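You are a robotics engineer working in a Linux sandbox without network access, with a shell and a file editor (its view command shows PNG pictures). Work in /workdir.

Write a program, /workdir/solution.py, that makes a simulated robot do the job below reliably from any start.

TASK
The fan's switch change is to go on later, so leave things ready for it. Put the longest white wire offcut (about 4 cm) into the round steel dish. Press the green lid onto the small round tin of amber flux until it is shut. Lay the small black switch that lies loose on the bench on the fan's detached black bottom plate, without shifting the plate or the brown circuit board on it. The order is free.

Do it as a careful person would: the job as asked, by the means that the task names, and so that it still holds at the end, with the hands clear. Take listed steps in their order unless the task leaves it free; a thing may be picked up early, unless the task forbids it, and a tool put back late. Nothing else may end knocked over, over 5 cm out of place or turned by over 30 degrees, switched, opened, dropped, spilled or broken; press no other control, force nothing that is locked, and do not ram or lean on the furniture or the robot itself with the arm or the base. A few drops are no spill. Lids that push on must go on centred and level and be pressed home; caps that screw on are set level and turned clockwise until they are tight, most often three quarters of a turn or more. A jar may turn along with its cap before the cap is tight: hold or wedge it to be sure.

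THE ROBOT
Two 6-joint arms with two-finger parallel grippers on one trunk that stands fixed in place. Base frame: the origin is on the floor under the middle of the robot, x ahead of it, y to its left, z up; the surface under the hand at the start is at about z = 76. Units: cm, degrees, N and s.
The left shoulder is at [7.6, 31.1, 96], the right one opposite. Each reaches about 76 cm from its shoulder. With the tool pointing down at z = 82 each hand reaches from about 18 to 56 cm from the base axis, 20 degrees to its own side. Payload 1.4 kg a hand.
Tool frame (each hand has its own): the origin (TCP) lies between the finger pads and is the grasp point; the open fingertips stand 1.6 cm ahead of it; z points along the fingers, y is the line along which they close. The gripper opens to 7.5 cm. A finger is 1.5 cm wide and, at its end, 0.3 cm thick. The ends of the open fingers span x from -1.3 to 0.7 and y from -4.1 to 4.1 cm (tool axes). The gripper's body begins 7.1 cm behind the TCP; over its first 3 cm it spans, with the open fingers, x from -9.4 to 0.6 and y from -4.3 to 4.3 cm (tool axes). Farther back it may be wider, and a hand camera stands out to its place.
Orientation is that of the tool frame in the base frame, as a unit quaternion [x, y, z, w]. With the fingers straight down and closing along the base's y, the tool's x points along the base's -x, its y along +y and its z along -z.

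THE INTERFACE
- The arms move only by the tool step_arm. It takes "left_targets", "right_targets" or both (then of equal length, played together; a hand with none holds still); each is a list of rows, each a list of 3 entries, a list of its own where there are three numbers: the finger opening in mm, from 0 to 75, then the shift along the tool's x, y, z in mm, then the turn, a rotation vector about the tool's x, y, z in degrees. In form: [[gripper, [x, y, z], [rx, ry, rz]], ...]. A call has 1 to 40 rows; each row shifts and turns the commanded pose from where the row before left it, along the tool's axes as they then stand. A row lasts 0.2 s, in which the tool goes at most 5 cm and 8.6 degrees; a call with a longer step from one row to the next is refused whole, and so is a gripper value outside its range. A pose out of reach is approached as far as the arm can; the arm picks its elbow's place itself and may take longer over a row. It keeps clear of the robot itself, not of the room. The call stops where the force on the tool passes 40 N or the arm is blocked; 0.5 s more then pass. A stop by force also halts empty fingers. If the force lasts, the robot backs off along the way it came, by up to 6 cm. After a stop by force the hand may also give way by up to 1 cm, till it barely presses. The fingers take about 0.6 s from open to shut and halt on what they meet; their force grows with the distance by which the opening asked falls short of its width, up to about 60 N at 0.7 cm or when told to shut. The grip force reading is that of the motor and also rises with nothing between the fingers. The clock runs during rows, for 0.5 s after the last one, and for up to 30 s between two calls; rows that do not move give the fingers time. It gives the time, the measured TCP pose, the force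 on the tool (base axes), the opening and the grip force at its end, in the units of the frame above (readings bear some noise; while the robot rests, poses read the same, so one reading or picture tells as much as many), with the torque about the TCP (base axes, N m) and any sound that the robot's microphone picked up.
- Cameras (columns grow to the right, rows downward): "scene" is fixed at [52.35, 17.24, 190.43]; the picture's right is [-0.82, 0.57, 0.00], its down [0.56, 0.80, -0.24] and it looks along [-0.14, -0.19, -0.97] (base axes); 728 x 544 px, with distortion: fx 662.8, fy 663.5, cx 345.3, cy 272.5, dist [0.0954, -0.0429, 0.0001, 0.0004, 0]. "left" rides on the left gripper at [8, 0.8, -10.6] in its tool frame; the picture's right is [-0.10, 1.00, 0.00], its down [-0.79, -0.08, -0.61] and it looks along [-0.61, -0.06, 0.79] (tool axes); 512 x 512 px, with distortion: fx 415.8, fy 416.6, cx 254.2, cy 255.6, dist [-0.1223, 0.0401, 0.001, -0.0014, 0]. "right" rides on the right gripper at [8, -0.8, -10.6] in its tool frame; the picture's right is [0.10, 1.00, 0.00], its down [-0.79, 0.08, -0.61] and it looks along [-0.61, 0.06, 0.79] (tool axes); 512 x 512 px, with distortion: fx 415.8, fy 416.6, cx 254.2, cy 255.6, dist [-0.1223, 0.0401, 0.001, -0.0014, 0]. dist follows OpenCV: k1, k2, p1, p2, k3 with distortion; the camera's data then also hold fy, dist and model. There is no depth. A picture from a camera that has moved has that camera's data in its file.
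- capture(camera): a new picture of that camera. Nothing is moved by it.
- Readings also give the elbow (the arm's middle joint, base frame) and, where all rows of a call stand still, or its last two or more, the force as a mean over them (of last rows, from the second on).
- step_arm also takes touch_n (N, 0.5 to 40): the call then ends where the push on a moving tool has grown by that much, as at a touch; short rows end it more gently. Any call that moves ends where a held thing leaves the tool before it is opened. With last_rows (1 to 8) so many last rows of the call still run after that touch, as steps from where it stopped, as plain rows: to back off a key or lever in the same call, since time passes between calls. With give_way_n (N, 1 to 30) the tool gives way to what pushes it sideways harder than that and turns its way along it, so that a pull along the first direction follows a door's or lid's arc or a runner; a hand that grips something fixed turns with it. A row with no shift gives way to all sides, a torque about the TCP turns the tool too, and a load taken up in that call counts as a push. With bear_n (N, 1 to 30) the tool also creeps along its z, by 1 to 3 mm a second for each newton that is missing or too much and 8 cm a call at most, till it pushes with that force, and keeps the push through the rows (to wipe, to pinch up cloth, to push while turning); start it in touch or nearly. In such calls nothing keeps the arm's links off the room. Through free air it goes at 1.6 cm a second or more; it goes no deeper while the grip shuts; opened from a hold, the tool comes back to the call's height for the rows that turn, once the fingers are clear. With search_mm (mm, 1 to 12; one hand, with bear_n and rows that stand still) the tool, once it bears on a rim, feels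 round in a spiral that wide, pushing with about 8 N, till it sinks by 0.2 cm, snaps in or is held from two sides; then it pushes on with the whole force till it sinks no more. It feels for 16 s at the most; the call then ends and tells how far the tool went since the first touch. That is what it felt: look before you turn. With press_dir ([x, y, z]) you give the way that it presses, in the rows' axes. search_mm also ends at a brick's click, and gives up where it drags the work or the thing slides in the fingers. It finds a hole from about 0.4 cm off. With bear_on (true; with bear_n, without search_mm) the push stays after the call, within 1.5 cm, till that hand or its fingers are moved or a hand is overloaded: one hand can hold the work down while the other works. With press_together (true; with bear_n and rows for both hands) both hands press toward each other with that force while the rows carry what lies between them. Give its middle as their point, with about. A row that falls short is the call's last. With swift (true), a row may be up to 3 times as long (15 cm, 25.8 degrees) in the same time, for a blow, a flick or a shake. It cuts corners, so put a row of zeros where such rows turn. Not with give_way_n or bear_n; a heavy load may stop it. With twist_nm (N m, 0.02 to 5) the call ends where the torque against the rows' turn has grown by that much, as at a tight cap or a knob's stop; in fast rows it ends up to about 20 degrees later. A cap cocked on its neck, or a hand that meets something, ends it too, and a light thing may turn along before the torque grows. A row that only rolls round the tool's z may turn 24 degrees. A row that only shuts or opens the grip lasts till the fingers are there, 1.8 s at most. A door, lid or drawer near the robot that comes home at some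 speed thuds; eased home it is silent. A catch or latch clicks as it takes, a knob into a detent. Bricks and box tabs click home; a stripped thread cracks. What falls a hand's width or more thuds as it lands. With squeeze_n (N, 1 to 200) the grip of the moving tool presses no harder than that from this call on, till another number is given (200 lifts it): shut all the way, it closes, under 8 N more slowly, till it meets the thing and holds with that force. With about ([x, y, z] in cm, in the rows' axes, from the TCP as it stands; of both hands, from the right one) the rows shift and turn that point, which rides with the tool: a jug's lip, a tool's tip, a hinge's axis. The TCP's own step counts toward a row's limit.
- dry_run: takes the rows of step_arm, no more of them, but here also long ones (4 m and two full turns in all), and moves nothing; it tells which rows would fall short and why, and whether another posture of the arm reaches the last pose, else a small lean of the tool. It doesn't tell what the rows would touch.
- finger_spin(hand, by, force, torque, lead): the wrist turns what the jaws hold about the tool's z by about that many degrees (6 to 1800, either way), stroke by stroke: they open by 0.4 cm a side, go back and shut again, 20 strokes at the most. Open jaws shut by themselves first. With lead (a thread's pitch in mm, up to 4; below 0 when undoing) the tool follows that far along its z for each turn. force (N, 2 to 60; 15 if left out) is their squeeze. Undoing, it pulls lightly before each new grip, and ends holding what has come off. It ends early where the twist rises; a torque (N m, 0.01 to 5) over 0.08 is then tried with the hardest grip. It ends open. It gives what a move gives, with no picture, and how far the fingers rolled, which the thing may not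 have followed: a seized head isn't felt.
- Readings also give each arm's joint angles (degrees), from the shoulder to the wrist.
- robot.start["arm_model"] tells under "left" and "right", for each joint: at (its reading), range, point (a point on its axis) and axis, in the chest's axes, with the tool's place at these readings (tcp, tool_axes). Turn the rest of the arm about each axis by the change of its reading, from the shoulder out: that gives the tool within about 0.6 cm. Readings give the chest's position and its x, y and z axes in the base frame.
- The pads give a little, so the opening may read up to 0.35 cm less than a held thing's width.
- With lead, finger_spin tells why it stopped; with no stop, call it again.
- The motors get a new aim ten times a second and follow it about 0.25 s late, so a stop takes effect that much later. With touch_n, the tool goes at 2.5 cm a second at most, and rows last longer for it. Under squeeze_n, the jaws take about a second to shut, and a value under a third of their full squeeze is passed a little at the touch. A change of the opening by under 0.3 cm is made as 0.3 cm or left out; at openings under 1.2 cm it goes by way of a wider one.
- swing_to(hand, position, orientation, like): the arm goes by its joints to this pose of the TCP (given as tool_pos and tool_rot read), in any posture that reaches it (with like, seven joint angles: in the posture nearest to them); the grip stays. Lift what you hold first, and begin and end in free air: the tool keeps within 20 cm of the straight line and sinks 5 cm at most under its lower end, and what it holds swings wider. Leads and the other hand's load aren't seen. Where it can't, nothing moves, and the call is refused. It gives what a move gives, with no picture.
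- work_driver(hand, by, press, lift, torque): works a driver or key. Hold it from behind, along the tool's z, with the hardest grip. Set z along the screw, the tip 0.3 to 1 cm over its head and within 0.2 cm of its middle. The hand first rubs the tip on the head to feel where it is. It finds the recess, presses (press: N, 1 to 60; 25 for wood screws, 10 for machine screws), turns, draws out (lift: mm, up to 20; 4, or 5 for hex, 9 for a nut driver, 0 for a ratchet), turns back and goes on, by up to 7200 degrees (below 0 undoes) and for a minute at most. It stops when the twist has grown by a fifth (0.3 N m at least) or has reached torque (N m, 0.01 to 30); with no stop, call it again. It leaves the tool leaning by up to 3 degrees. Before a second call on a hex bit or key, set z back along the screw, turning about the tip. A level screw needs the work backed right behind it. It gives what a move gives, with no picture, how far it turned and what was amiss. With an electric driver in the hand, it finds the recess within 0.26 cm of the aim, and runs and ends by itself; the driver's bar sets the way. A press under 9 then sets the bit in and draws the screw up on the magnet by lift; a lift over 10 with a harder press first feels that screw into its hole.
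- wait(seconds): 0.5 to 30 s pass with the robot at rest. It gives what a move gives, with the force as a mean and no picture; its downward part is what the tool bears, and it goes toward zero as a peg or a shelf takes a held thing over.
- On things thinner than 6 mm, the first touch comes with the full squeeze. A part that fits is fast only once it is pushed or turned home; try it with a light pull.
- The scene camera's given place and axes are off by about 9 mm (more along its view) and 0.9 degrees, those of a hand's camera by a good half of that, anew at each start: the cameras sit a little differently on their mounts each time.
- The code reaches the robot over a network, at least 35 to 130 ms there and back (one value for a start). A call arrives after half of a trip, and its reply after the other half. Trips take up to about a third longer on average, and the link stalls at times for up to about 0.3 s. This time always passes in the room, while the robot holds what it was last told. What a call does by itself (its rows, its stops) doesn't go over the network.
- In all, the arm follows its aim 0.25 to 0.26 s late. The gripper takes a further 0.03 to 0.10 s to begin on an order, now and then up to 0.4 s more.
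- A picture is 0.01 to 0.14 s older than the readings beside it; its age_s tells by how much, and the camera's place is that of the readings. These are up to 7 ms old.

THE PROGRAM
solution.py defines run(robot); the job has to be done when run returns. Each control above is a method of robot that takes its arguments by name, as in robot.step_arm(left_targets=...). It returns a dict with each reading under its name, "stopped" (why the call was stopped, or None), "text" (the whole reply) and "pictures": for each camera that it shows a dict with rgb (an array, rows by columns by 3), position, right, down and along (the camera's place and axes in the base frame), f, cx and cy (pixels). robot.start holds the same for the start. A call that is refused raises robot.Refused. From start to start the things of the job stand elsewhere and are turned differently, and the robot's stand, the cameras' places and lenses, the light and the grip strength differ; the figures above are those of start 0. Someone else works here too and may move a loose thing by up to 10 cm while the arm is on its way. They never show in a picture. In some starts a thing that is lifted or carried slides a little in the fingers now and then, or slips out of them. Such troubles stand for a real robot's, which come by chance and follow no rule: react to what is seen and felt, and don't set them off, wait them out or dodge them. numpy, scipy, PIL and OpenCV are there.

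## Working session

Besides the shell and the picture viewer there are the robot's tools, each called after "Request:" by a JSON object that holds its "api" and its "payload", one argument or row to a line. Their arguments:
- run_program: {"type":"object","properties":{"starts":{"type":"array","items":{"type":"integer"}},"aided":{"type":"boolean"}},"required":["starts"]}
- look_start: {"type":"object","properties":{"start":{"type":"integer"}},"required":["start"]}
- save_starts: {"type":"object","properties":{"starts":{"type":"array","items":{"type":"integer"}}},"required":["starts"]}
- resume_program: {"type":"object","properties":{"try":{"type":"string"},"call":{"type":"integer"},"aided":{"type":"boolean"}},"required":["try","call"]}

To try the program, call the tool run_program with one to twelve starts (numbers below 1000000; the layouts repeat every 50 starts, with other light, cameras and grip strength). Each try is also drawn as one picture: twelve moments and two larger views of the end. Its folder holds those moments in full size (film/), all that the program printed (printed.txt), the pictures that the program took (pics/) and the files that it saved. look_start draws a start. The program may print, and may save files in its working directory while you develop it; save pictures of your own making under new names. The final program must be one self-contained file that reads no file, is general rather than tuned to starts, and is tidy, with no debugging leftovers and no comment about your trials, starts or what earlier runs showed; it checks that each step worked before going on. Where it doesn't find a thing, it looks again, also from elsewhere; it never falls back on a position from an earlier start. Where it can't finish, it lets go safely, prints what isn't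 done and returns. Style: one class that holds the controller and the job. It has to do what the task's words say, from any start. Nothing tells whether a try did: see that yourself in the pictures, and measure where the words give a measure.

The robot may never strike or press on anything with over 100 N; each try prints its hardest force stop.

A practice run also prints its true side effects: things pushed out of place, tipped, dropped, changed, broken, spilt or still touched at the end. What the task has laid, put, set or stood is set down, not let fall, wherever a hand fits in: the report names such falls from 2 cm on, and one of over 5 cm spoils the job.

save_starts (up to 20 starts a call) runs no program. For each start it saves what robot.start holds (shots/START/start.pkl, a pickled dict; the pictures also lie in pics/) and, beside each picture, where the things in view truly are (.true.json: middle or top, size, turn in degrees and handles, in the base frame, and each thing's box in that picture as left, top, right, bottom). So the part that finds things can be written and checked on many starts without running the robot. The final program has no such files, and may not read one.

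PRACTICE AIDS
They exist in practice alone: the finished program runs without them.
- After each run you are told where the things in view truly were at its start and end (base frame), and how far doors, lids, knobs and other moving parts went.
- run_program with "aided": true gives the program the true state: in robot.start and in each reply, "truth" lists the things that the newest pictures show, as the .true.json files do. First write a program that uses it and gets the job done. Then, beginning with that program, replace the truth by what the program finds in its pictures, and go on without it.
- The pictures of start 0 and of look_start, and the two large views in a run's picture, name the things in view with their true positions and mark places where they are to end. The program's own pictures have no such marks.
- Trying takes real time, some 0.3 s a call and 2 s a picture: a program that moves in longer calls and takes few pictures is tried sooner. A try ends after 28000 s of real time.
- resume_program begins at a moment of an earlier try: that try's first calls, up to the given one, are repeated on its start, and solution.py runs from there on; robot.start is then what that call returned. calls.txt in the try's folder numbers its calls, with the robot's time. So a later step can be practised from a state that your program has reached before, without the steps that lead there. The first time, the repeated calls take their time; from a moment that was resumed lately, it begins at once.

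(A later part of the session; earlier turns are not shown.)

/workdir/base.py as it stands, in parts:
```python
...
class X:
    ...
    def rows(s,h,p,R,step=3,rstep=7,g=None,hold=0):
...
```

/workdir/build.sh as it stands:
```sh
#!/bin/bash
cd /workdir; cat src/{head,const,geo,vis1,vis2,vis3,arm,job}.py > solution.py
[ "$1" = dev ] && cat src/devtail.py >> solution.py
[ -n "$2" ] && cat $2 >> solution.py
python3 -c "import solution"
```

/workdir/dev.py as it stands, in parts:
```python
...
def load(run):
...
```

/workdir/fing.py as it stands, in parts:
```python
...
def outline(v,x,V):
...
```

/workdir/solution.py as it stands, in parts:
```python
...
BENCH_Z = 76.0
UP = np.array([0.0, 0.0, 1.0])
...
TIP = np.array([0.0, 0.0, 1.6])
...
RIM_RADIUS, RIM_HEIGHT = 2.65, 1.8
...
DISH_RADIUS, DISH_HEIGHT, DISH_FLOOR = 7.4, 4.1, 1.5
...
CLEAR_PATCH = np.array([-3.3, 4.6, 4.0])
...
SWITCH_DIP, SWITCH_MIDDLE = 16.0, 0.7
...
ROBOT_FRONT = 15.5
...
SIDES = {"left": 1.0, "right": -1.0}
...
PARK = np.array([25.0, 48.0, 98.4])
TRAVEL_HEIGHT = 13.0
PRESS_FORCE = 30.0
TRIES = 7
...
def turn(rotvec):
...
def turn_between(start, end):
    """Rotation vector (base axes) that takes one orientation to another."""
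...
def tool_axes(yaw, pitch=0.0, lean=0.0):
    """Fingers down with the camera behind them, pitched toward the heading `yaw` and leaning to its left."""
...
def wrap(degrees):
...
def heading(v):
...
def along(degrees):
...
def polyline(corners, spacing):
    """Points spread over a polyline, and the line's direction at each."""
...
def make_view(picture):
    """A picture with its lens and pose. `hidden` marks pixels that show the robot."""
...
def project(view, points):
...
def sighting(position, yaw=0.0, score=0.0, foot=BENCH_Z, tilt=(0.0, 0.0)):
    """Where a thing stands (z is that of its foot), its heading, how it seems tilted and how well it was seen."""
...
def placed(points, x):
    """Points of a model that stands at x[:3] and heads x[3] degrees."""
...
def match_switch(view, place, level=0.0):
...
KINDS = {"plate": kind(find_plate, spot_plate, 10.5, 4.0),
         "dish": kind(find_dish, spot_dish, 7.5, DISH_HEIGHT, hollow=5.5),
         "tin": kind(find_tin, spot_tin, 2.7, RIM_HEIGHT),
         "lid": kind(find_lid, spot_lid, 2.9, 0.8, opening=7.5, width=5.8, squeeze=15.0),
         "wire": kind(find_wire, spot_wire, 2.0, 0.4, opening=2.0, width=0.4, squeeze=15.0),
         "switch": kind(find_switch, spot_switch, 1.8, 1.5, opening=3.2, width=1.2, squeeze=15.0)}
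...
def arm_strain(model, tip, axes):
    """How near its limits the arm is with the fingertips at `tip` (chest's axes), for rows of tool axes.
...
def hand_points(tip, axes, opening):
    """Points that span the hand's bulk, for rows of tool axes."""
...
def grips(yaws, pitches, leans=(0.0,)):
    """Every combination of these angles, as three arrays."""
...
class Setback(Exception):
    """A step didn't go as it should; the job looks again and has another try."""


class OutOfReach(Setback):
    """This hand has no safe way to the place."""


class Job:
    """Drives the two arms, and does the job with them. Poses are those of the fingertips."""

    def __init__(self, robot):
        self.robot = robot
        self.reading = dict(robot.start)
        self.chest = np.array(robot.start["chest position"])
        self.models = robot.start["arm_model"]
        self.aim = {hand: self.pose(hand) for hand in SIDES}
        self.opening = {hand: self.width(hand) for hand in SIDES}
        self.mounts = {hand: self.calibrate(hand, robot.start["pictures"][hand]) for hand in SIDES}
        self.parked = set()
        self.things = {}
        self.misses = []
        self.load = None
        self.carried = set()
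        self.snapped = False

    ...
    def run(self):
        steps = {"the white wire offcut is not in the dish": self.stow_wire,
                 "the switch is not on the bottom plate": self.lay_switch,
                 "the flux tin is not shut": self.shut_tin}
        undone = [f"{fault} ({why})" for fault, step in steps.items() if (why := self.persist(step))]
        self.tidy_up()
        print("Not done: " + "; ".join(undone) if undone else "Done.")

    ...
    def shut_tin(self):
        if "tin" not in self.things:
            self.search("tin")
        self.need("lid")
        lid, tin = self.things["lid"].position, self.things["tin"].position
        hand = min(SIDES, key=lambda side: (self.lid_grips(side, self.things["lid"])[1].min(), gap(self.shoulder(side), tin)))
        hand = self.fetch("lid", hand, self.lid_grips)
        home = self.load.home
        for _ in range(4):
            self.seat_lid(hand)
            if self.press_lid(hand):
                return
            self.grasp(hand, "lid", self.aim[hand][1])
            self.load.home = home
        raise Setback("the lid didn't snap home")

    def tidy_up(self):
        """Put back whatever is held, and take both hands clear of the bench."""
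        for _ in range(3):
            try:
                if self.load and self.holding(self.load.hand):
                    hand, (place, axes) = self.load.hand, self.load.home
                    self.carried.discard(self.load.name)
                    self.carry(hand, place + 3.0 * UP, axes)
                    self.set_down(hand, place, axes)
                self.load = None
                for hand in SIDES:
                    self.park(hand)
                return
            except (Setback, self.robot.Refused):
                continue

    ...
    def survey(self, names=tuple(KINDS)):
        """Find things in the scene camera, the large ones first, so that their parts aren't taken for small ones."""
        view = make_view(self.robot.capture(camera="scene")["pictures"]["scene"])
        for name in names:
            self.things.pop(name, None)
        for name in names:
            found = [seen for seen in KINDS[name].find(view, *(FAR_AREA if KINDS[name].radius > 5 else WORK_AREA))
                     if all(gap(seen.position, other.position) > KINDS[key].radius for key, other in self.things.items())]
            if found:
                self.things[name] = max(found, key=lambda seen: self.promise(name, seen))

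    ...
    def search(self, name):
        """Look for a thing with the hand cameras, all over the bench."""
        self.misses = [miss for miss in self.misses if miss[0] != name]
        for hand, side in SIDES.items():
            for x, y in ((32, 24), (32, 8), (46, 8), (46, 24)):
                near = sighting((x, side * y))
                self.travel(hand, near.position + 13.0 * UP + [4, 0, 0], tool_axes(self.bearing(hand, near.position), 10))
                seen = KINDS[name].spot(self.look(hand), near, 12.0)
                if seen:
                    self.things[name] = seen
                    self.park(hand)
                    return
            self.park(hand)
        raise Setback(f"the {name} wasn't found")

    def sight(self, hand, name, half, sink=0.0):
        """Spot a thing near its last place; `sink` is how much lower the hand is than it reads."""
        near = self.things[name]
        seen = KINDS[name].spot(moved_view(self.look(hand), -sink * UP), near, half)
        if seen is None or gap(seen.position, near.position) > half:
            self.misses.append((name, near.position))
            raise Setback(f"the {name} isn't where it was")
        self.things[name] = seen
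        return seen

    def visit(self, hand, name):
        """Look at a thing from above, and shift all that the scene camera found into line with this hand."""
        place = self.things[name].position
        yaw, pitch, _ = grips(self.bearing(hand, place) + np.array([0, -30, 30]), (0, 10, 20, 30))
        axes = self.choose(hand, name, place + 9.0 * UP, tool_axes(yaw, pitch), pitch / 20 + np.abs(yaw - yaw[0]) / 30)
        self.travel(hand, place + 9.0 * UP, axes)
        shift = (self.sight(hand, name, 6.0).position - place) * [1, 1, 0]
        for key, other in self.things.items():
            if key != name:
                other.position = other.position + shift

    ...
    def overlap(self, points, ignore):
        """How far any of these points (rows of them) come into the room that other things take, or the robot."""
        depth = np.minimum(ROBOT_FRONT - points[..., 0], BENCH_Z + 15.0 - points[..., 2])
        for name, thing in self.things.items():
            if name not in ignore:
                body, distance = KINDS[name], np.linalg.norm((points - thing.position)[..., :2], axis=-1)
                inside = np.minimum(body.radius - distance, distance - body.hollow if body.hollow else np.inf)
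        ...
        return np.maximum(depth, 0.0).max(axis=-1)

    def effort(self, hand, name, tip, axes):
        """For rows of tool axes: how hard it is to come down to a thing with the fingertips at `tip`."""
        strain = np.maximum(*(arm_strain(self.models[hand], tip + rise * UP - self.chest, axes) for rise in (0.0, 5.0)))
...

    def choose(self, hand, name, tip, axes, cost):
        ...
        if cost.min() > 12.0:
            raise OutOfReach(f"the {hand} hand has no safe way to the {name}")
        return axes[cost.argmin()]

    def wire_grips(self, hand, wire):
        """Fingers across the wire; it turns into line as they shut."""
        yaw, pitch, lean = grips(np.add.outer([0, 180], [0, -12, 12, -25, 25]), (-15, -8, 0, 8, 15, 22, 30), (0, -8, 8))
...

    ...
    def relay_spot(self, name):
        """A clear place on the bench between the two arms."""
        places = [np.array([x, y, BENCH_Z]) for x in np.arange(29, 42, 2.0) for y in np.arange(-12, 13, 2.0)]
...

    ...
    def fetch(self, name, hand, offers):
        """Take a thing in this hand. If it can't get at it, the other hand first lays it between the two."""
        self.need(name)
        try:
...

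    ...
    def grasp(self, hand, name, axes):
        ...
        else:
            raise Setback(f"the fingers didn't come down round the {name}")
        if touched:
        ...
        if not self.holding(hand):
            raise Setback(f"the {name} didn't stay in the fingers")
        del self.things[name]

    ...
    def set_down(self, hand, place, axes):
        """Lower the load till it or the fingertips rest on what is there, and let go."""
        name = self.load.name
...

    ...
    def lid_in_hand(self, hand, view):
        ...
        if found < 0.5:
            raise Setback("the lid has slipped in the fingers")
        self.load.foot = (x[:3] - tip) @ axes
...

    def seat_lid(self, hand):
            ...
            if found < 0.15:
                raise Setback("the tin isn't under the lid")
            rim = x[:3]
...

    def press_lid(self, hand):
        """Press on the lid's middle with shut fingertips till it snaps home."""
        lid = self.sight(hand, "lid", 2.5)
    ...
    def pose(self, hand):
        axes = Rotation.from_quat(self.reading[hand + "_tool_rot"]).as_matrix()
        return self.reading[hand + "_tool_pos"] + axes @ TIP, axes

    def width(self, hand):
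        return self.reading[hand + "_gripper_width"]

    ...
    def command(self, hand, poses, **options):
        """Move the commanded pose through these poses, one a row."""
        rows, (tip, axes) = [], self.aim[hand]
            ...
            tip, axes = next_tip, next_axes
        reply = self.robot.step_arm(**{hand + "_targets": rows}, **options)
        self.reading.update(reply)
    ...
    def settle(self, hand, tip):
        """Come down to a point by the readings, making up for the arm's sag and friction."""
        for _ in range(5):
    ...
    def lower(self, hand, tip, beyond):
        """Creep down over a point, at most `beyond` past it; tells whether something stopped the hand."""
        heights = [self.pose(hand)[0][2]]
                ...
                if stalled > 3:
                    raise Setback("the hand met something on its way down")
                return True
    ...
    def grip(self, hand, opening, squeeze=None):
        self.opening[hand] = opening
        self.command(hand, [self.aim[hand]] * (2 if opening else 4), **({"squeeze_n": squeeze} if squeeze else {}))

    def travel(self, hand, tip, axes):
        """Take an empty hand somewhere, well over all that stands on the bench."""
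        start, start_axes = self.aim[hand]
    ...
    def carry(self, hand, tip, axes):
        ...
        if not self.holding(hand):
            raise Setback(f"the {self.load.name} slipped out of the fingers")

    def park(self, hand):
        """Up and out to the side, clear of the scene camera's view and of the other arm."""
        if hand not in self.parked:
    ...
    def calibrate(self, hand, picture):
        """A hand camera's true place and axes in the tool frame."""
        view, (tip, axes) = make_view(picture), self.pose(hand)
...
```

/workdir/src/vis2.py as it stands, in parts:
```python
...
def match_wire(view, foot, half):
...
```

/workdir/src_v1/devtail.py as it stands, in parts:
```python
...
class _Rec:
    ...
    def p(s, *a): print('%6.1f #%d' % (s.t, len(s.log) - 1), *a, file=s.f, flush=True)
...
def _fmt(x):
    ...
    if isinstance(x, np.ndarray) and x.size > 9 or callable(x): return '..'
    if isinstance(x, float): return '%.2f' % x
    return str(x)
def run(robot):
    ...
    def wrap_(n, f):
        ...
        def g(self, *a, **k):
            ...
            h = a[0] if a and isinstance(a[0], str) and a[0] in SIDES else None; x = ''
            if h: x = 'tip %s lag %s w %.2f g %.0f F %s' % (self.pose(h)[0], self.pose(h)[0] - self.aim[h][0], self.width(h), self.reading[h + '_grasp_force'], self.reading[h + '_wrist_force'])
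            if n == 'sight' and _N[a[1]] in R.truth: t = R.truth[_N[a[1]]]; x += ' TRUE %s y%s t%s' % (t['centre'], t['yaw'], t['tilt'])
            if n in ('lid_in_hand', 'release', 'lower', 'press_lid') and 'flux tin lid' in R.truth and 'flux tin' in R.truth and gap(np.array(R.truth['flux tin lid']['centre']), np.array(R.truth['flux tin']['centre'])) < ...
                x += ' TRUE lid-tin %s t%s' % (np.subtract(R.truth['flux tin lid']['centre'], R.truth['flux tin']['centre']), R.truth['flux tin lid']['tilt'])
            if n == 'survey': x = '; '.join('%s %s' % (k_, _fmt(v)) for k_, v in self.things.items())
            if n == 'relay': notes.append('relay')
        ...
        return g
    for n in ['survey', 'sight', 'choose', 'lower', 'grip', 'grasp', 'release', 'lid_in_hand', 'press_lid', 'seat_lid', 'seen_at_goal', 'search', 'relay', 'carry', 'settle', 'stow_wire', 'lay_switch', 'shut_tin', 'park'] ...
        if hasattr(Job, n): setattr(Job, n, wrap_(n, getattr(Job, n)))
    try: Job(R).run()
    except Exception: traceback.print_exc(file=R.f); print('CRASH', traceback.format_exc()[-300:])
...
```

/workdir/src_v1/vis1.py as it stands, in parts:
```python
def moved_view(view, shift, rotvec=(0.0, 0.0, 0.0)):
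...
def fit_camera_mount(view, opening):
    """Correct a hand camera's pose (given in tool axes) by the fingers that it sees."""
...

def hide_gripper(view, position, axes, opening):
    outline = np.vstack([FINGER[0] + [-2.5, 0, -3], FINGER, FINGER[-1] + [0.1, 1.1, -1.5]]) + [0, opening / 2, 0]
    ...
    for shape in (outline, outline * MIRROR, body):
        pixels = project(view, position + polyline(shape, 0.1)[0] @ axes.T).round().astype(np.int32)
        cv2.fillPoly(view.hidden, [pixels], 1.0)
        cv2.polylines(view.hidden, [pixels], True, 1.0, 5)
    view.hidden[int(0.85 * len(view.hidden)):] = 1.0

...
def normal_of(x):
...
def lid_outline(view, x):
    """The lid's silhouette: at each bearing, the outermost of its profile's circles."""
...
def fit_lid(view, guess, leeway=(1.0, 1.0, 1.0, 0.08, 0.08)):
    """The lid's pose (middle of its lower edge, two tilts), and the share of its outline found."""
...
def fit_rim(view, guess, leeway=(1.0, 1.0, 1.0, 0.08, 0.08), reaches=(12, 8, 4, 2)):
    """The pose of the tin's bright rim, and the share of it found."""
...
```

```bash
cd /workdir && cat > src/job.py <<'E'


def combinations(*angles):
    return [grid.ravel() for grid in np.meshgrid(*angles)]


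def yaw_of(axes):
    return heading(axes[:, 1]) - 90.0


def pitch_of(axes):
    return float(np.degrees(np.arcsin(-axes[2, 0])))


def gap(a, b):
    """The level distance between places."""
    return np.linalg.norm((a - b)[..., :2], axis=-1)


class Setback(Exception):
    """A step didn't go as it should; the job looks again and has another try."""


class OutOfReach(Setback):
    """This hand has no safe way to the place."""


class Job:
    """Drives the two arms, and does the job with them. Poses are those of the fingertips."""

    def __init__(self, robot):
        self.robot = robot
        self.reading = dict(robot.start)
        self.chest = np.array(robot.start["chest position"])
        self.models = robot.start["arm_model"]
        self.aim = {hand: self.pose(hand) for hand in SIDES}
        self.opening = {hand: self.width(hand) for hand in SIDES}
        self.mounts = {hand: self.calibrate(hand, robot.start["pictures"][hand]) for hand in SIDES}
        self.parked = set()
        self.things = {}
        self.misses = []
        self.load = None
        self.carried = set()
        self.done = set()
        self.open_tin = None
        self.covered = False
        self.snapped = False

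    # The job

    def run(self):
        steps = {"wire": (self.stow_wire, "the white wire offcut is not in the dish"),
                 "switch": (self.lay_switch, "the switch is not on the bottom plate"),
                 "lid": (self.shut_tin, "the flux tin is not shut")}
        faults = {}
        for name in list(steps) * TRIES:
            if name not in self.done:
                step, fault = steps[name]
                try:
                    self.tidy_up()
                    self.survey()
                    step()
                    self.done.add(name)
                except (Setback, self.robot.Refused) as setback:
                    faults[name] = f"{fault} ({setback})"
        self.tidy_up()
        undone = [fault for name, fault in faults.items() if name not in self.done]
        print("Not done: " + "; ".join(undone) if undone else "Done.")

    def stow_wire(self):
        hand = self.carrier("dish")
        if "wire" in self.carried:
            self.go_and_confirm(hand, "wire", "dish")
            return
        self.fetch(hand, "wire", self.wire_grips)
        axes = self.drop_axes(hand, "dish")
        self.bring(hand, "dish", axes, -3.0, 6.3)
        self.set_down(hand, self.goal("dish") - along(yaw_of(axes)), axes)
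        self.confirm(hand, "wire", "dish")

    def lay_switch(self):
        hand = self.carrier("plate")
        if "switch" in self.carried:
            self.go_and_confirm(hand, "switch", "plate")
            return
        self.fetch(hand, "switch", self.switch_grips)
        axes = self.drop_axes(hand, "plate")
        self.bring(hand, "plate", axes, -3.0, 7.3)
        self.set_down(hand, self.goal("plate"), axes)
        self.confirm(hand, "switch", "plate")

    def shut_tin(self):
        if self.snapped:
            return
        self.need("lid")
        lid = self.things["lid"].position
        self.covered = self.open_tin is not None and gap(lid, self.open_tin) < 4.5
        if self.covered:
            self.things["tin"] = sighting(self.open_tin)
            self.relay(self.nearer_hand(lid), "lid", self.lid_grips)
            raise Setback("the lid sat askew on the tin")
        self.need("tin")
        self.open_tin = self.things["tin"].position
        hand = min(SIDES, key=lambda side: (self.seating_grips(side, self.things["lid"])[1].min(),
                                            gap(self.shoulder(side), self.open_tin)))
        self.fetch(hand, "lid", self.seating_grips, self.lid_grips)
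        self.seat_lid(hand)
        self.press_lid(hand)

    def confirm(self, hand, name, holder):
        """See from close by that a thing lies in the dish, or on the plate."""
        axes = self.aim[hand][1]
        for back, height in ((2.0, 4.5), (0.5, 7.0), (3.5, 6.0)):
            self.go(hand, self.goal(holder) + height * UP - back * along(yaw_of(axes)), axes)
            view = self.look(hand)
            seen = KINDS[holder].spot(view, self.things[holder], 5.0)
            if seen:
                self.things[holder] = seen
                if (match_wire(view, self.goal(holder), 4.2).score > 0.45 if name == "wire"
                        else match_switch(view, self.goal(holder), 1.8).score > 0.32):
                    return
        self.carried.discard(name)
        raise Setback(f"the {name} wasn't seen where it belongs")

    def go_and_confirm(self, hand, name, holder):
        """A thing has left the hand unseen, and may lie where it belongs."""
        self.travel(hand, self.goal(holder) + [-2.0, 0.0, 7.0], self.drop_axes(hand, holder), KINDS[name].opening)
        self.confirm(hand, name, holder)

    def tidy_up(self):
        """Put back whatever is held, and take both hands clear of the bench."""
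        for attempt in range(4):
            try:
                if self.load and self.holding():
                    hand, name, (place, axes) = self.load.hand, self.load.name, self.load.home
                    self.carried.discard(name)
                    if attempt:
                        place = self.clear_spot()
                        axes = tool_axes(self.bearing(hand, place), 8.0)
                    self.set_down(hand, place, axes)
                self.load = None
                for hand in SIDES:
                    self.park(hand)
                return
            except (Setback, self.robot.Refused):
                continue

    # Finding things

    def survey(self):
        """Find things in the scene camera, the large ones first, so that their parts aren't taken for small ones."""
        view = make_view(self.robot.capture(camera="scene")["pictures"]["scene"])
        self.things = {}
        for name, body in KINDS.items():
            if name == "lid" or name not in self.done:
                found = [seen for seen in body.find(view, *body.area) if all(
                    gap(seen.position, other.position) > KINDS[key].radius for key, other in self.things.items())]
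                if found:
                    self.things[name] = max(found, key=lambda seen: self.promise(name, seen))

    def promise(self, name, seen):
        """A find counts for less where a hand has looked in vain, and toward the borders of the search."""
        in_vain = sum(key == name and gap(place, seen.position) < 5.0 for key, place in self.misses)
        middle, half = KINDS[name].area
        outlying = np.linalg.norm(np.maximum(np.abs(seen.position[:2] - middle) - 0.75 * half, 0))
        return seen.score * 0.4 ** in_vain * np.exp(-outlying / 6)

    def need(self, name):
        if name not in self.things or sum(key == name for key, _ in self.misses) >= 3:
            self.search(name)

    def search(self, name):
        """Look for a thing with the hand cameras, all over the bench."""
        self.misses = [miss for miss in self.misses if miss[0] != name]
        self.things.pop(name, None)
        for hand, side in SIDES.items():
            for x, y in ((30, 24), (30, 8), (46, 8), (46, 24)):
                near = sighting((x, side * y))
                axes = tool_axes(self.bearing(hand, near.position), 10.0)
                self.travel(hand, near.position + [3.0, 0.0, TRAVEL_HEIGHT], axes)
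                seen = KINDS[name].spot(self.look(hand), near, 12.0)
                if seen:
                    self.things[name] = seen
                    self.park(hand)
                    return
            self.park(hand)
        raise Setback(f"the {name} wasn't found")

    def sight(self, hand, name, half, sink=0.0):
        """Spot a thing near its last place; `sink` is how much lower the hand is than it reads."""
        near = self.things[name]
        seen = KINDS[name].spot(moved_view(self.look(hand), -sink * UP), near, half)
        if seen is None or gap(seen.position, near.position) > half:
            self.misses.append((name, near.position))
            raise Setback(f"the {name} isn't where it was")
        seen.tracked = True
        self.things[name] = seen
        return seen

    def visit(self, hand, name):
        """Look at a thing from above, and shift all that the scene camera found into line with this hand."""
        place = self.things[name].position
        roll, pitch = combinations((0, -30, 30), (0, 10, 20, 30))
        axes = tool_axes(self.bearing(hand, place) + roll, pitch)
        axes = self.choose(hand, name, place + 9.0 * UP, axes, pitch / 20 + np.abs(roll) / 30)
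        self.travel(hand, place + 9.0 * UP, axes)
        shift = (self.sight(hand, name, 6.0).position - place) * [1, 1, 0]
        for key, other in self.things.items():
            if key != name:
                other.position = other.position + shift

    def goal(self, name):
        """The point of a thing on which the job lays another."""
        thing = self.things[name]
        if name == "plate":
            return placed(CLEAR_PATCH, np.r_[thing.position, thing.yaw])
        return thing.position + (DISH_FLOOR if name == "dish" else RIM_HEIGHT) * UP

    # Choosing hands and grips

    def shoulder(self, hand):
        return self.chest + self.models[hand]["point"][0]

    def bearing(self, hand, place):
        return heading(place - self.shoulder(hand))

    def nearer_hand(self, place):
        return min(SIDES, key=lambda hand: gap(self.shoulder(hand), place))

    def carrier(self, holder):
        self.need(holder)
        return self.nearer_hand(self.goal(holder))

    def overlap(self, points, ignore):
        """How far any of these points (rows of them) come into the room that other things take, or the robot."""
        x, y, z = np.moveaxis(points, -1, 0)
        depths = [np.zeros_like(z), np.minimum(ROBOT_FRONT - x, ROBOT_TOP - z)]
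        if "plate" in self.things:
            depths += [np.minimum(self.things["plate"].position[1] - offset - y, BENCH_Z + height - z)
                       for offset, height in CLUTTER]
        for name, thing in self.things.items():
            if name not in ignore:
                body, distance = KINDS[name], gap(points, thing.position)
                inside = np.minimum(body.radius - distance, distance - body.hollow if body.hollow else np.inf)
                depths.append(np.minimum(inside + 1.2, BENCH_Z + body.height + 0.8 - z))
        return np.max(depths, axis=(0, -1))

    def effort(self, hand, name, tip, axes):
        """For rows of tool axes: how hard it is to come down to a thing with the fingertips at `tip`."""
        strain = np.maximum(*(arm_strain(self.models[hand], tip + rise * UP - self.chest, axes) for rise in (0.0, 5.0)))
        ignore = () if name == "dish" else ("lid", "tin") if name == "lid" and self.covered else (name,)
        opening = KINDS["lid" if name == "tin" else name].opening
        return strain + 6.0 * self.overlap(hand_points(tip, axes, opening), ignore)

    def choose(self, hand, name, tip, axes, cost):
        cost = cost + self.effort(hand, name, tip, axes)
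        if cost.min() > 15.0:
            raise OutOfReach(f"the {hand} hand has no safe way to the {name}")
        return axes[cost.argmin()]

    def wire_grips(self, hand, wire):
        """Fingers across the wire; it turns into line as they shut."""
        flip, skew, pitch, lean = combinations((0, 180), (0, -12, 12, -25, 25), (-15, -8, 0, 8, 15, 22, 30), (0, -8, 8))
        cost = (skew / 15) ** 2 + ((pitch - 5) / 20) ** 2 + (lean / 6) ** 2
        return tool_axes(wire.yaw + flip + skew, pitch, lean), cost

    def switch_grips(self, hand, switch):
        """Fingers on the switch's flange, pitched so that it won't come down on the plate button first."""
        flip, skew, pitch, lean = combinations((0, 180), (0, -10, 10), (-15, -8, 0, 8, 15, 22, 30), (0, -8, 8))
        pitch_change = pitch_of(self.drop_axes(self.carrier("plate"), "plate")) - pitch
        dip = SWITCH_DIP + np.where(flip, pitch_change, -pitch_change)
        cost = (np.maximum(dip - 20, 0) / 6) ** 2 + (np.minimum(dip, 0) / 12) ** 2
        cost += (skew / 8) ** 2 + ((pitch - 12) / 20) ** 2 + (lean / 6) ** 2
        return tool_axes(switch.yaw + flip + skew, pitch, lean), cost

    def lid_grips(self, hand, lid):
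        roll, pitch = combinations(np.arange(-105, 106, 15), np.arange(0, 31, 5))
        return tool_axes(self.bearing(hand, lid.position) + roll, pitch), (roll / 70) ** 2 + (pitch / 17) ** 2

    def seating_grips(self, hand, lid):
        """Grips on the lid that the arm can repeat over the tin, so that the lid arrives there level."""
        axes, cost = self.lid_grips(hand, lid)
        rim = self.goal("tin")
        at_tin = self.effort(hand, "tin", rim, self.swing(hand, lid.position, rim) @ axes)
        return axes, cost + at_tin + self.effort(hand, "lid", lid.position, axes) / 2

    def swing(self, hand, start, end):
        """The turn of the whole arm about its shoulder from one place to another."""
        return turn(np.radians(self.bearing(hand, end) - self.bearing(hand, start)) * UP)

    def drop_axes(self, hand, holder):
        place = self.goal(holder)
        bearing = self.bearing(hand, place)
        roll, pitch = combinations((0, -20, 20), np.arange(0, 41, 4))
        cost = (roll / 20) ** 2 + ((pitch - 10) / 25) ** 2
        return self.choose(hand, holder, place + 1.5 * along(bearing), tool_axes(bearing + roll, pitch), cost)

    def clear_spot(self):
        """A clear place on the bench between the two arms."""
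        x, y = combinations(np.arange(29.0, 42.0), np.arange(-12.0, 13.0))
        places = np.column_stack([x, y, np.full(len(x), BENCH_Z)])
        crowding = sum(np.maximum(KINDS[name].radius + 7.0 - gap(places, thing.position), 0.0)
                       for name, thing in self.things.items())
        return places[np.argmin(np.hypot(x - 34.0, y) + 5.0 * crowding)]

    # Picking and placing

    def fetch(self, hand, name, grips, relay_grips=None):
        """Take a thing in this hand. If it can't get at it, the other hand first lays it between the two."""
        self.need(name)
        try:
            self.pick(hand, name, grips)
        except OutOfReach:
            self.park(hand)
            self.relay(next(side for side in SIDES if side != hand), name, relay_grips or grips)
            self.pick(hand, name, grips)
        self.carried.add(name)

    def relay(self, hand, name, grips):
        self.pick(hand, name, grips)
        place, axes = self.clear_spot(), self.load.home[1]
        self.set_down(hand, place, turn(np.radians(self.bearing(hand, place) - yaw_of(axes)) * UP) @ axes)
        self.things[name] = sighting(place)
        self.park(hand)

    def pick(self, hand, name, grips):
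        """Come down on a thing, looking again on the way and at the touch, and lift it."""
        self.visit(hand, name)
        body, thing = KINDS[name], self.things[name]
        axes = self.choose(hand, name, thing.position, *grips(hand, thing))
        self.opening[hand] = body.opening
        level, tilts, heights = np.eye(3), [], (8.0, body.height + 3.0, body.height + 0.9)
        for _ in range(3):
            for height in heights:
                self.go(hand, thing.position + height * UP, level @ axes)
                thing = self.sight(hand, name, 2.5)
                tilts.append(thing.tilt)
                level = turn(np.mean(tilts, axis=0))
            touched = self.lower(hand, thing.position, 0.0 if name == "lid" and self.covered else 1.5)
            tip, now = self.pose(hand)
            sink = hand_points(tip, now, body.opening)[:, 2].min() - BENCH_Z if touched else 0.0
            thing = self.sight(hand, name, 2.5, sink)
            if gap(thing.position, tip) < 0.55:
                break
            self.nudge(hand, 4.0 * UP)
            heights = (body.height + 4.5, body.height + 0.9)
        else:
            raise Setback(f"the fingers didn't come down round the {name}")
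        if touched:
            self.nudge(hand, 0.6 * UP)
        tip, now = self.pose(hand)
        self.grip(hand, body.width + 1.0)
        self.grip(hand, 0.0, SQUEEZE)
        self.load = SimpleNamespace(hand=hand, name=name, home=(tip, self.aim[hand][1]), upright=level @ UP,
                                    foot=(thing.position + sink * UP - tip) @ now)
        del self.things[name]
        self.go(hand, tip + 3.0 * UP, self.aim[hand][1], pace=1.0)
        if not self.holding():
            raise Setback(f"the {name} didn't stay in the fingers")

    def holding(self):
        width = KINDS[self.load.name].width
        return max(0.06, width - 0.6) < self.width(self.load.hand) < width + 0.7

    def bring(self, hand, holder, axes, ahead, height):
        """Carry the load to where the hand can see its goal, and spot that."""
        place = self.goal(holder) * [1, 1, 0] + (BENCH_Z + height) * UP
        self.carry(hand, place + ahead * along(yaw_of(axes)), axes)
        return self.sight(hand, holder, 5.0)

    def set_down(self, hand, place, axes):
        """Lower the load till it or the fingertips rest on what is there, and let go."""
        self.carry(hand, place + 3.2 * UP, axes)
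        self.settle(hand, place + 1.6 * UP, 0.4)
        if not self.lower(hand, place, 1.5, steer=False):
            raise Setback(f"nothing was felt under the {self.load.name}")
        self.release(hand)

    def release(self, hand):
        self.nudge(hand, 0.5 * UP)
        self.grip(hand, min(7.5, self.width(hand) + 1.4), 200.0)
        self.load = None
        self.nudge(hand, 4.0 * UP)

    # The lid

    def seat_lid(self, hand):
        """Set the lid on the tin, level and centred by seeing both in one picture, and let go."""
        swing = self.swing(hand, self.load.home[0], self.goal("tin"))
        upright = swing @ self.load.upright
        tin = self.bring(hand, "tin", swing @ self.load.home[1], 1.5, RIM_HEIGHT + 4.5)
        rim = self.goal("tin")
        for _ in range(3):
            for height in (3.6, 2.4, 1.4):
                self.settle(hand, rim + height * UP - self.pose(hand)[1] @ self.load.foot, 0.12)
                lid, rim = self.lid_over_rim(hand, rim, tin.tilt)
                target = self.pose(hand)[0] + rim - lid[:3] + ((lid[:3] - rim) @ upright) * (upright - UP)
                askew = np.cross(normal_of(lid), upright)
                if height > 2.0 and np.linalg.norm(askew) > np.radians(4.0):
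                    self.go(hand, self.aim[hand][0], turn(askew) @ self.aim[hand][1])
            if not self.lower(hand, target, 1.8):
                raise Setback("the tin wasn't felt under the lid")
            if gap(self.pose(hand)[0], target) < 0.22:
                break
            self.nudge(hand, 6.0 * UP)
        else:
            raise Setback("the lid didn't come down centred")
        self.things["lid"] = sighting(rim, foot=rim[2] - 0.4)
        self.release(hand)

    def lid_over_rim(self, hand, rim, tilt):
        """The pose of the held lid, and the middle of the tin's rim as it shows beside the lid."""
        view, (tip, axes) = self.look(hand), self.pose(hand)
        lid, found = fit_lid(view, np.r_[tip + axes @ self.load.foot, tilt[:2]], (0.5, 0.5, 0.3, 0.08, 0.08))
        if found < 0.5:
            raise Setback("the lid has slipped in the fingers")
        self.load.foot = (lid[:3] - tip) @ axes
        hide(view, lid_outline(view, lid)[0], 7)
        x, found = fit_rim(view, np.r_[rim, tilt[:2]], (0.4, 0.4, 0.3, 0.01, 0.01), (8, 4, 2))
        if found < 0.12:
            raise Setback("the tin isn't under the lid")
        return lid, x[:3]

    def press_lid(self, hand):
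        """Press on the lid's middle with shut fingertips till it snaps home."""
        lid = self.sight(hand, "lid", 2.5)
        axes = self.aim[hand][1]
        top = lid.position + KINDS["lid"].height * UP - axes @ [0.3, 0.0, 0.0]
        self.nudge(hand, 2.0 * UP)
        self.grip(hand, 0.0, 2 * SQUEEZE)
        self.go(hand, top + 1.2 * UP, axes)
        self.lower(hand, top, 1.5)
        touch, rest, resting_force = self.pose(hand)[0], self.aim[hand], self.force(hand)
        try:
            for _ in range(24):
                if self.snapped or self.force(hand) - resting_force > PRESS_FORCE:
                    break
                self.nudge(hand, 0.7 * (touch - self.pose(hand)[0]) * [1, 1, 0] - 0.5 * UP)
        finally:
            self.go(hand, *rest, pace=1.0)
            self.nudge(hand, 3.5 * UP)
        if not self.snapped:
            raise Setback("the lid didn't snap home")

    # The arms

    def pose(self, hand):
        axes = Rotation.from_quat(self.reading[hand + "_tool_rot"]).as_matrix()
        return self.reading[hand + "_tool_pos"] + axes @ TIP, axes

    def width(self, hand):
        return self.reading[hand + "_gripper_width"]

    def force(self, hand):
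        return self.reading[hand + "_wrist_force"][2]

    def command(self, hand, poses, **options):
        """Move the commanded pose through these poses, one a row."""
        rows, (tip, axes) = [], self.aim[hand]
        for next_tip, next_axes in poses:
            shift = (next_tip - next_axes @ TIP - tip + axes @ TIP) @ axes
            rows.append([10.0 * self.opening[hand], (10 * shift).tolist(),
                         np.degrees(turn_between(axes, next_axes) @ axes).tolist()])
            tip, axes = next_tip, next_axes
        reply = self.robot.step_arm(**{hand + "_targets": rows}, **options)
        self.reading.update(reply)
        self.parked.discard(hand)
        self.snapped |= "snap" in str(reply.get("heard"))
        fell_short = "as far as the arm can" in reply["text"] or gap(self.pose(hand)[0], tip) > 4.0
        if reply["stopped"] or fell_short:
            self.aim[hand] = self.pose(hand)
            raise Setback(reply["stopped"] or f"the {hand} arm fell short")
        self.aim[hand] = tip, axes

    def go(self, hand, tip, axes, pace=2.0, heights=None):
        """An eased move in a straight line, or at the `heights` asked for along it.

        The wrist rolls the way that keeps it off its limit.
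        """
        start, start_axes = self.aim[hand]
        yaws = [self.bearing(hand, p) + wrap(yaw_of(a) - self.bearing(hand, p)) for p, a in (self.aim[hand], (tip, axes))]
        roll = np.radians(yaws[1] - yaws[0]) * UP
        bend = turn_between(start_axes, turn(-roll) @ axes)
        angle = np.degrees(np.linalg.norm(roll) + np.linalg.norm(bend))
        count = int(np.ceil(max(np.linalg.norm(tip - start) / pace, angle / 5.5, 1)))
        shares = np.arange(1, count + 1) / count
        shares -= 0.4 * np.sin(2 * np.pi * shares) / (2 * np.pi)
        points = start + np.outer(shares, tip - start)
        if heights:
            points[:, 2] = heights(points)
        poses = [(point, turn(share * roll) @ turn(share * bend) @ start_axes) for point, share in zip(points, shares)]
        for first in range(0, count, 40):
            self.command(hand, poses[first:first + 40])

    def nudge(self, hand, shift):
        self.go(hand, self.aim[hand][0] + shift, self.aim[hand][1], pace=1.0)

    def settle(self, hand, tip, tolerance):
        """Come down to a point by the readings, making up for the arm's sag and friction."""
        for _ in range(5):
            error = tip - self.pose(hand)[0]
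            if np.linalg.norm(error[:2]) < tolerance and error[2] > -0.25 - tolerance:
                break
            self.nudge(hand, np.r_[0.9 * error[:2], min(0.0, 0.7 * error[2])])

    def lower(self, hand, tip, beyond, steer=True):
        """Creep down over a point, at most `beyond` past it; tells whether something stopped the hand."""
        heights, forces = [], []
        for _ in range(36):
            now = self.pose(hand)[0]
            if now[2] < tip[2] - beyond + 0.1:
                break
            if now[2] > self.aim[hand][0][2]:
                heights.append(now[2])
                forces.append(self.force(hand))
            steps = 3 if now[2] < tip[2] + 1.6 else 5
            stalled = len(heights) > steps and heights[-1 - steps] - heights[-1] < 0.07 * steps
            if stalled or (forces and forces[-1] - min(forces) > 7.0):
                if steps > 3:
                    raise Setback("the hand met something on its way down")
                return True
            self.nudge(hand, np.r_[steer * np.clip(0.5 * (tip - now)[:2], -0.2, 0.2), -0.25])
        return False

    def grip(self, hand, opening, squeeze=None):
        self.opening[hand] = opening
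        self.command(hand, [self.aim[hand]] * (2 if opening else 4), **({"squeeze_n": squeeze} if squeeze else {}))

    def travel(self, hand, tip, axes, opening=7.5):
        """Take an empty hand somewhere, well over all that stands on the bench."""
        (start, start_axes), level = self.aim[hand], BENCH_Z + TRAVEL_HEIGHT
        if start[2] < level:
            self.go(hand, np.r_[start[:2], level], start_axes, pace=3.0)
        self.opening[hand] = opening
        self.go(hand, np.r_[tip[:2], max(tip[2], level)], axes, pace=3.0)
        if tip[2] < level:
            self.go(hand, tip, axes)

    def carry(self, hand, tip, axes):
        """Take the load somewhere: low over the bare bench, and rising in time for what stands on it."""
        start, start_axes = self.aim[hand]
        girth = KINDS[self.load.name].radius + 2.0

        def heights(points):
            slopes = [end[2] - gap(points, end) for end in (start, tip)]
            for name, thing in self.things.items():
                clearance = np.maximum(gap(points, thing.position) - KINDS[name].radius - girth, 0.0)
                slopes.append(BENCH_Z + KINDS[name].height + 2.2 - clearance)
            return np.maximum(np.max(slopes, axis=0), np.clip(self.load.home[0][2], BENCH_Z, BENCH_Z + 1.0) + 3.0)

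        if heights(start) > start[2] + 0.5:
            self.go(hand, np.r_[start[:2], heights(start)], start_axes)
        self.go(hand, tip, axes, heights=heights)
        if self.aim[hand][0][2] > tip[2] + 0.1:
            self.go(hand, tip, axes)
        if not self.holding():
            raise Setback(f"the {self.load.name} slipped out of the fingers")

    def park(self, hand):
        """Up and out to the side, clear of the scene camera's view and of the other arm."""
        if hand not in self.parked:
            self.travel(hand, PARK * [1, SIDES[hand], 1], tool_axes(20.0 * SIDES[hand]))
            self.parked.add(hand)

    # The hand cameras

    def calibrate(self, hand, picture):
        """A hand camera's true place and axes in the tool frame."""
        view, (tip, axes) = make_view(picture), self.pose(hand)
        view.place, view.axes = (view.place - tip) @ axes + TIP, axes.T @ view.axes
        return fit_camera_mount(view, self.width(hand))[0]

    def look(self, hand):
        view, (tip, axes) = make_view(self.robot.capture(camera=hand)["pictures"][hand]), self.pose(hand)
        view.place, view.axes = tip + axes @ (self.mounts[hand].place - TIP), axes @ self.mounts[hand].axes
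        hide_gripper(view, tip - axes @ TIP, axes, self.width(hand))
        return view


def run(robot):
    Job(robot).run()
E
python3 - <<'E'
def sub(f,a,b,n=1):
    s=open(f).read(); assert a in s,(f,a); open(f,'w').write(s.replace(a,b,n))
sub('src/vis1.py','''def hide_gripper(view, position, axes, opening):''','''def hide(view, outline, border):
    pixels = outline.round().astype(np.int32)
    cv2.fillPoly(view.hidden, [pixels], 1.0)
    cv2.polylines(view.hidden, [pixels], True, 1.0, border)


def hide_gripper(view, position, axes, opening):''')
sub('src/vis1.py','''        pixels = project(view, position + polyline(shape, 0.1)[0] @ axes.T).round().astype(np.int32)
        cv2.fillPoly(view.hidden, [pixels], 1.0)
        cv2.polylines(view.hidden, [pixels], True, 1.0, 5)
''','''        hide(view, project(view, position + polyline(shape, 0.1)[0] @ axes.T), 5)
''')
f='src/devtail.py'
sub(f,"['survey', 'sight', 'choose', 'lower', 'grip', 'grasp', 'release', 'lid_in_hand', 'press_lid', 'seat_lid', 'seen_at_goal', 'search', 'relay', 'carry', 'settle', 'stow_wire', 'lay_switch', 'shut_tin', 'park']","['survey', 'sight', 'choose', 'lower', 'pick', 'release', 'lid_over_rim', 'press_lid', 'seat_lid', 'confirm', 'search', 'relay', 'carry', 'set_down', 'stow_wire', 'lay_switch', 'shut_tin', 'tidy_up']")
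sub(f,"('lid_in_hand', 'release'","('lid_over_rim', 'release'")
sub(f,"            if n == 'survey'","            if n == 'lid_over_rim': x += ' askew %.1f' % np.degrees(np.linalg.norm(np.cross(normal_of(r[0]), self.swing(h, self.load.home[0], self.goal('tin')) @ self.load.upright)))\n            if n == 'survey'")
sub(f,"    if isinstance(x, float)","    if isinstance(x, tuple): return ' '.join(_fmt(v) for v in x)\n    if isinstance(x, float)")
sub(f,"'tip %s lag %s w %.2f g %.0f F %s' % (self.pose(h)[0], self.pose(h)[0] - self.aim[h][0], self.width(h), self.reading[h + '_grasp_force'], self.reading[h + '_wrist_force'])","'tip %s lag %.2f w %.2f F %.1f' % (self.pose(h)[0], (self.pose(h)[0] - self.aim[h][0])[2], self.width(h), self.force(h))")
sub(f,"    try: Job(R).run()","""    def spy(n):
        f = globals()[n]
        def g(*a):
            r = f(*a)
            if len(a) == 3 and a[1][2] > 77: R.p('  ', n, _fmt(r))
            return r
        globals()[n] = g
    spy('match_wire'); spy('match_switch')
    try: Job(R).run()""")
E
./build.sh dev && python3 -m pyflakes solution.py 2>/dev/null | head
```

```text
(no output)
```

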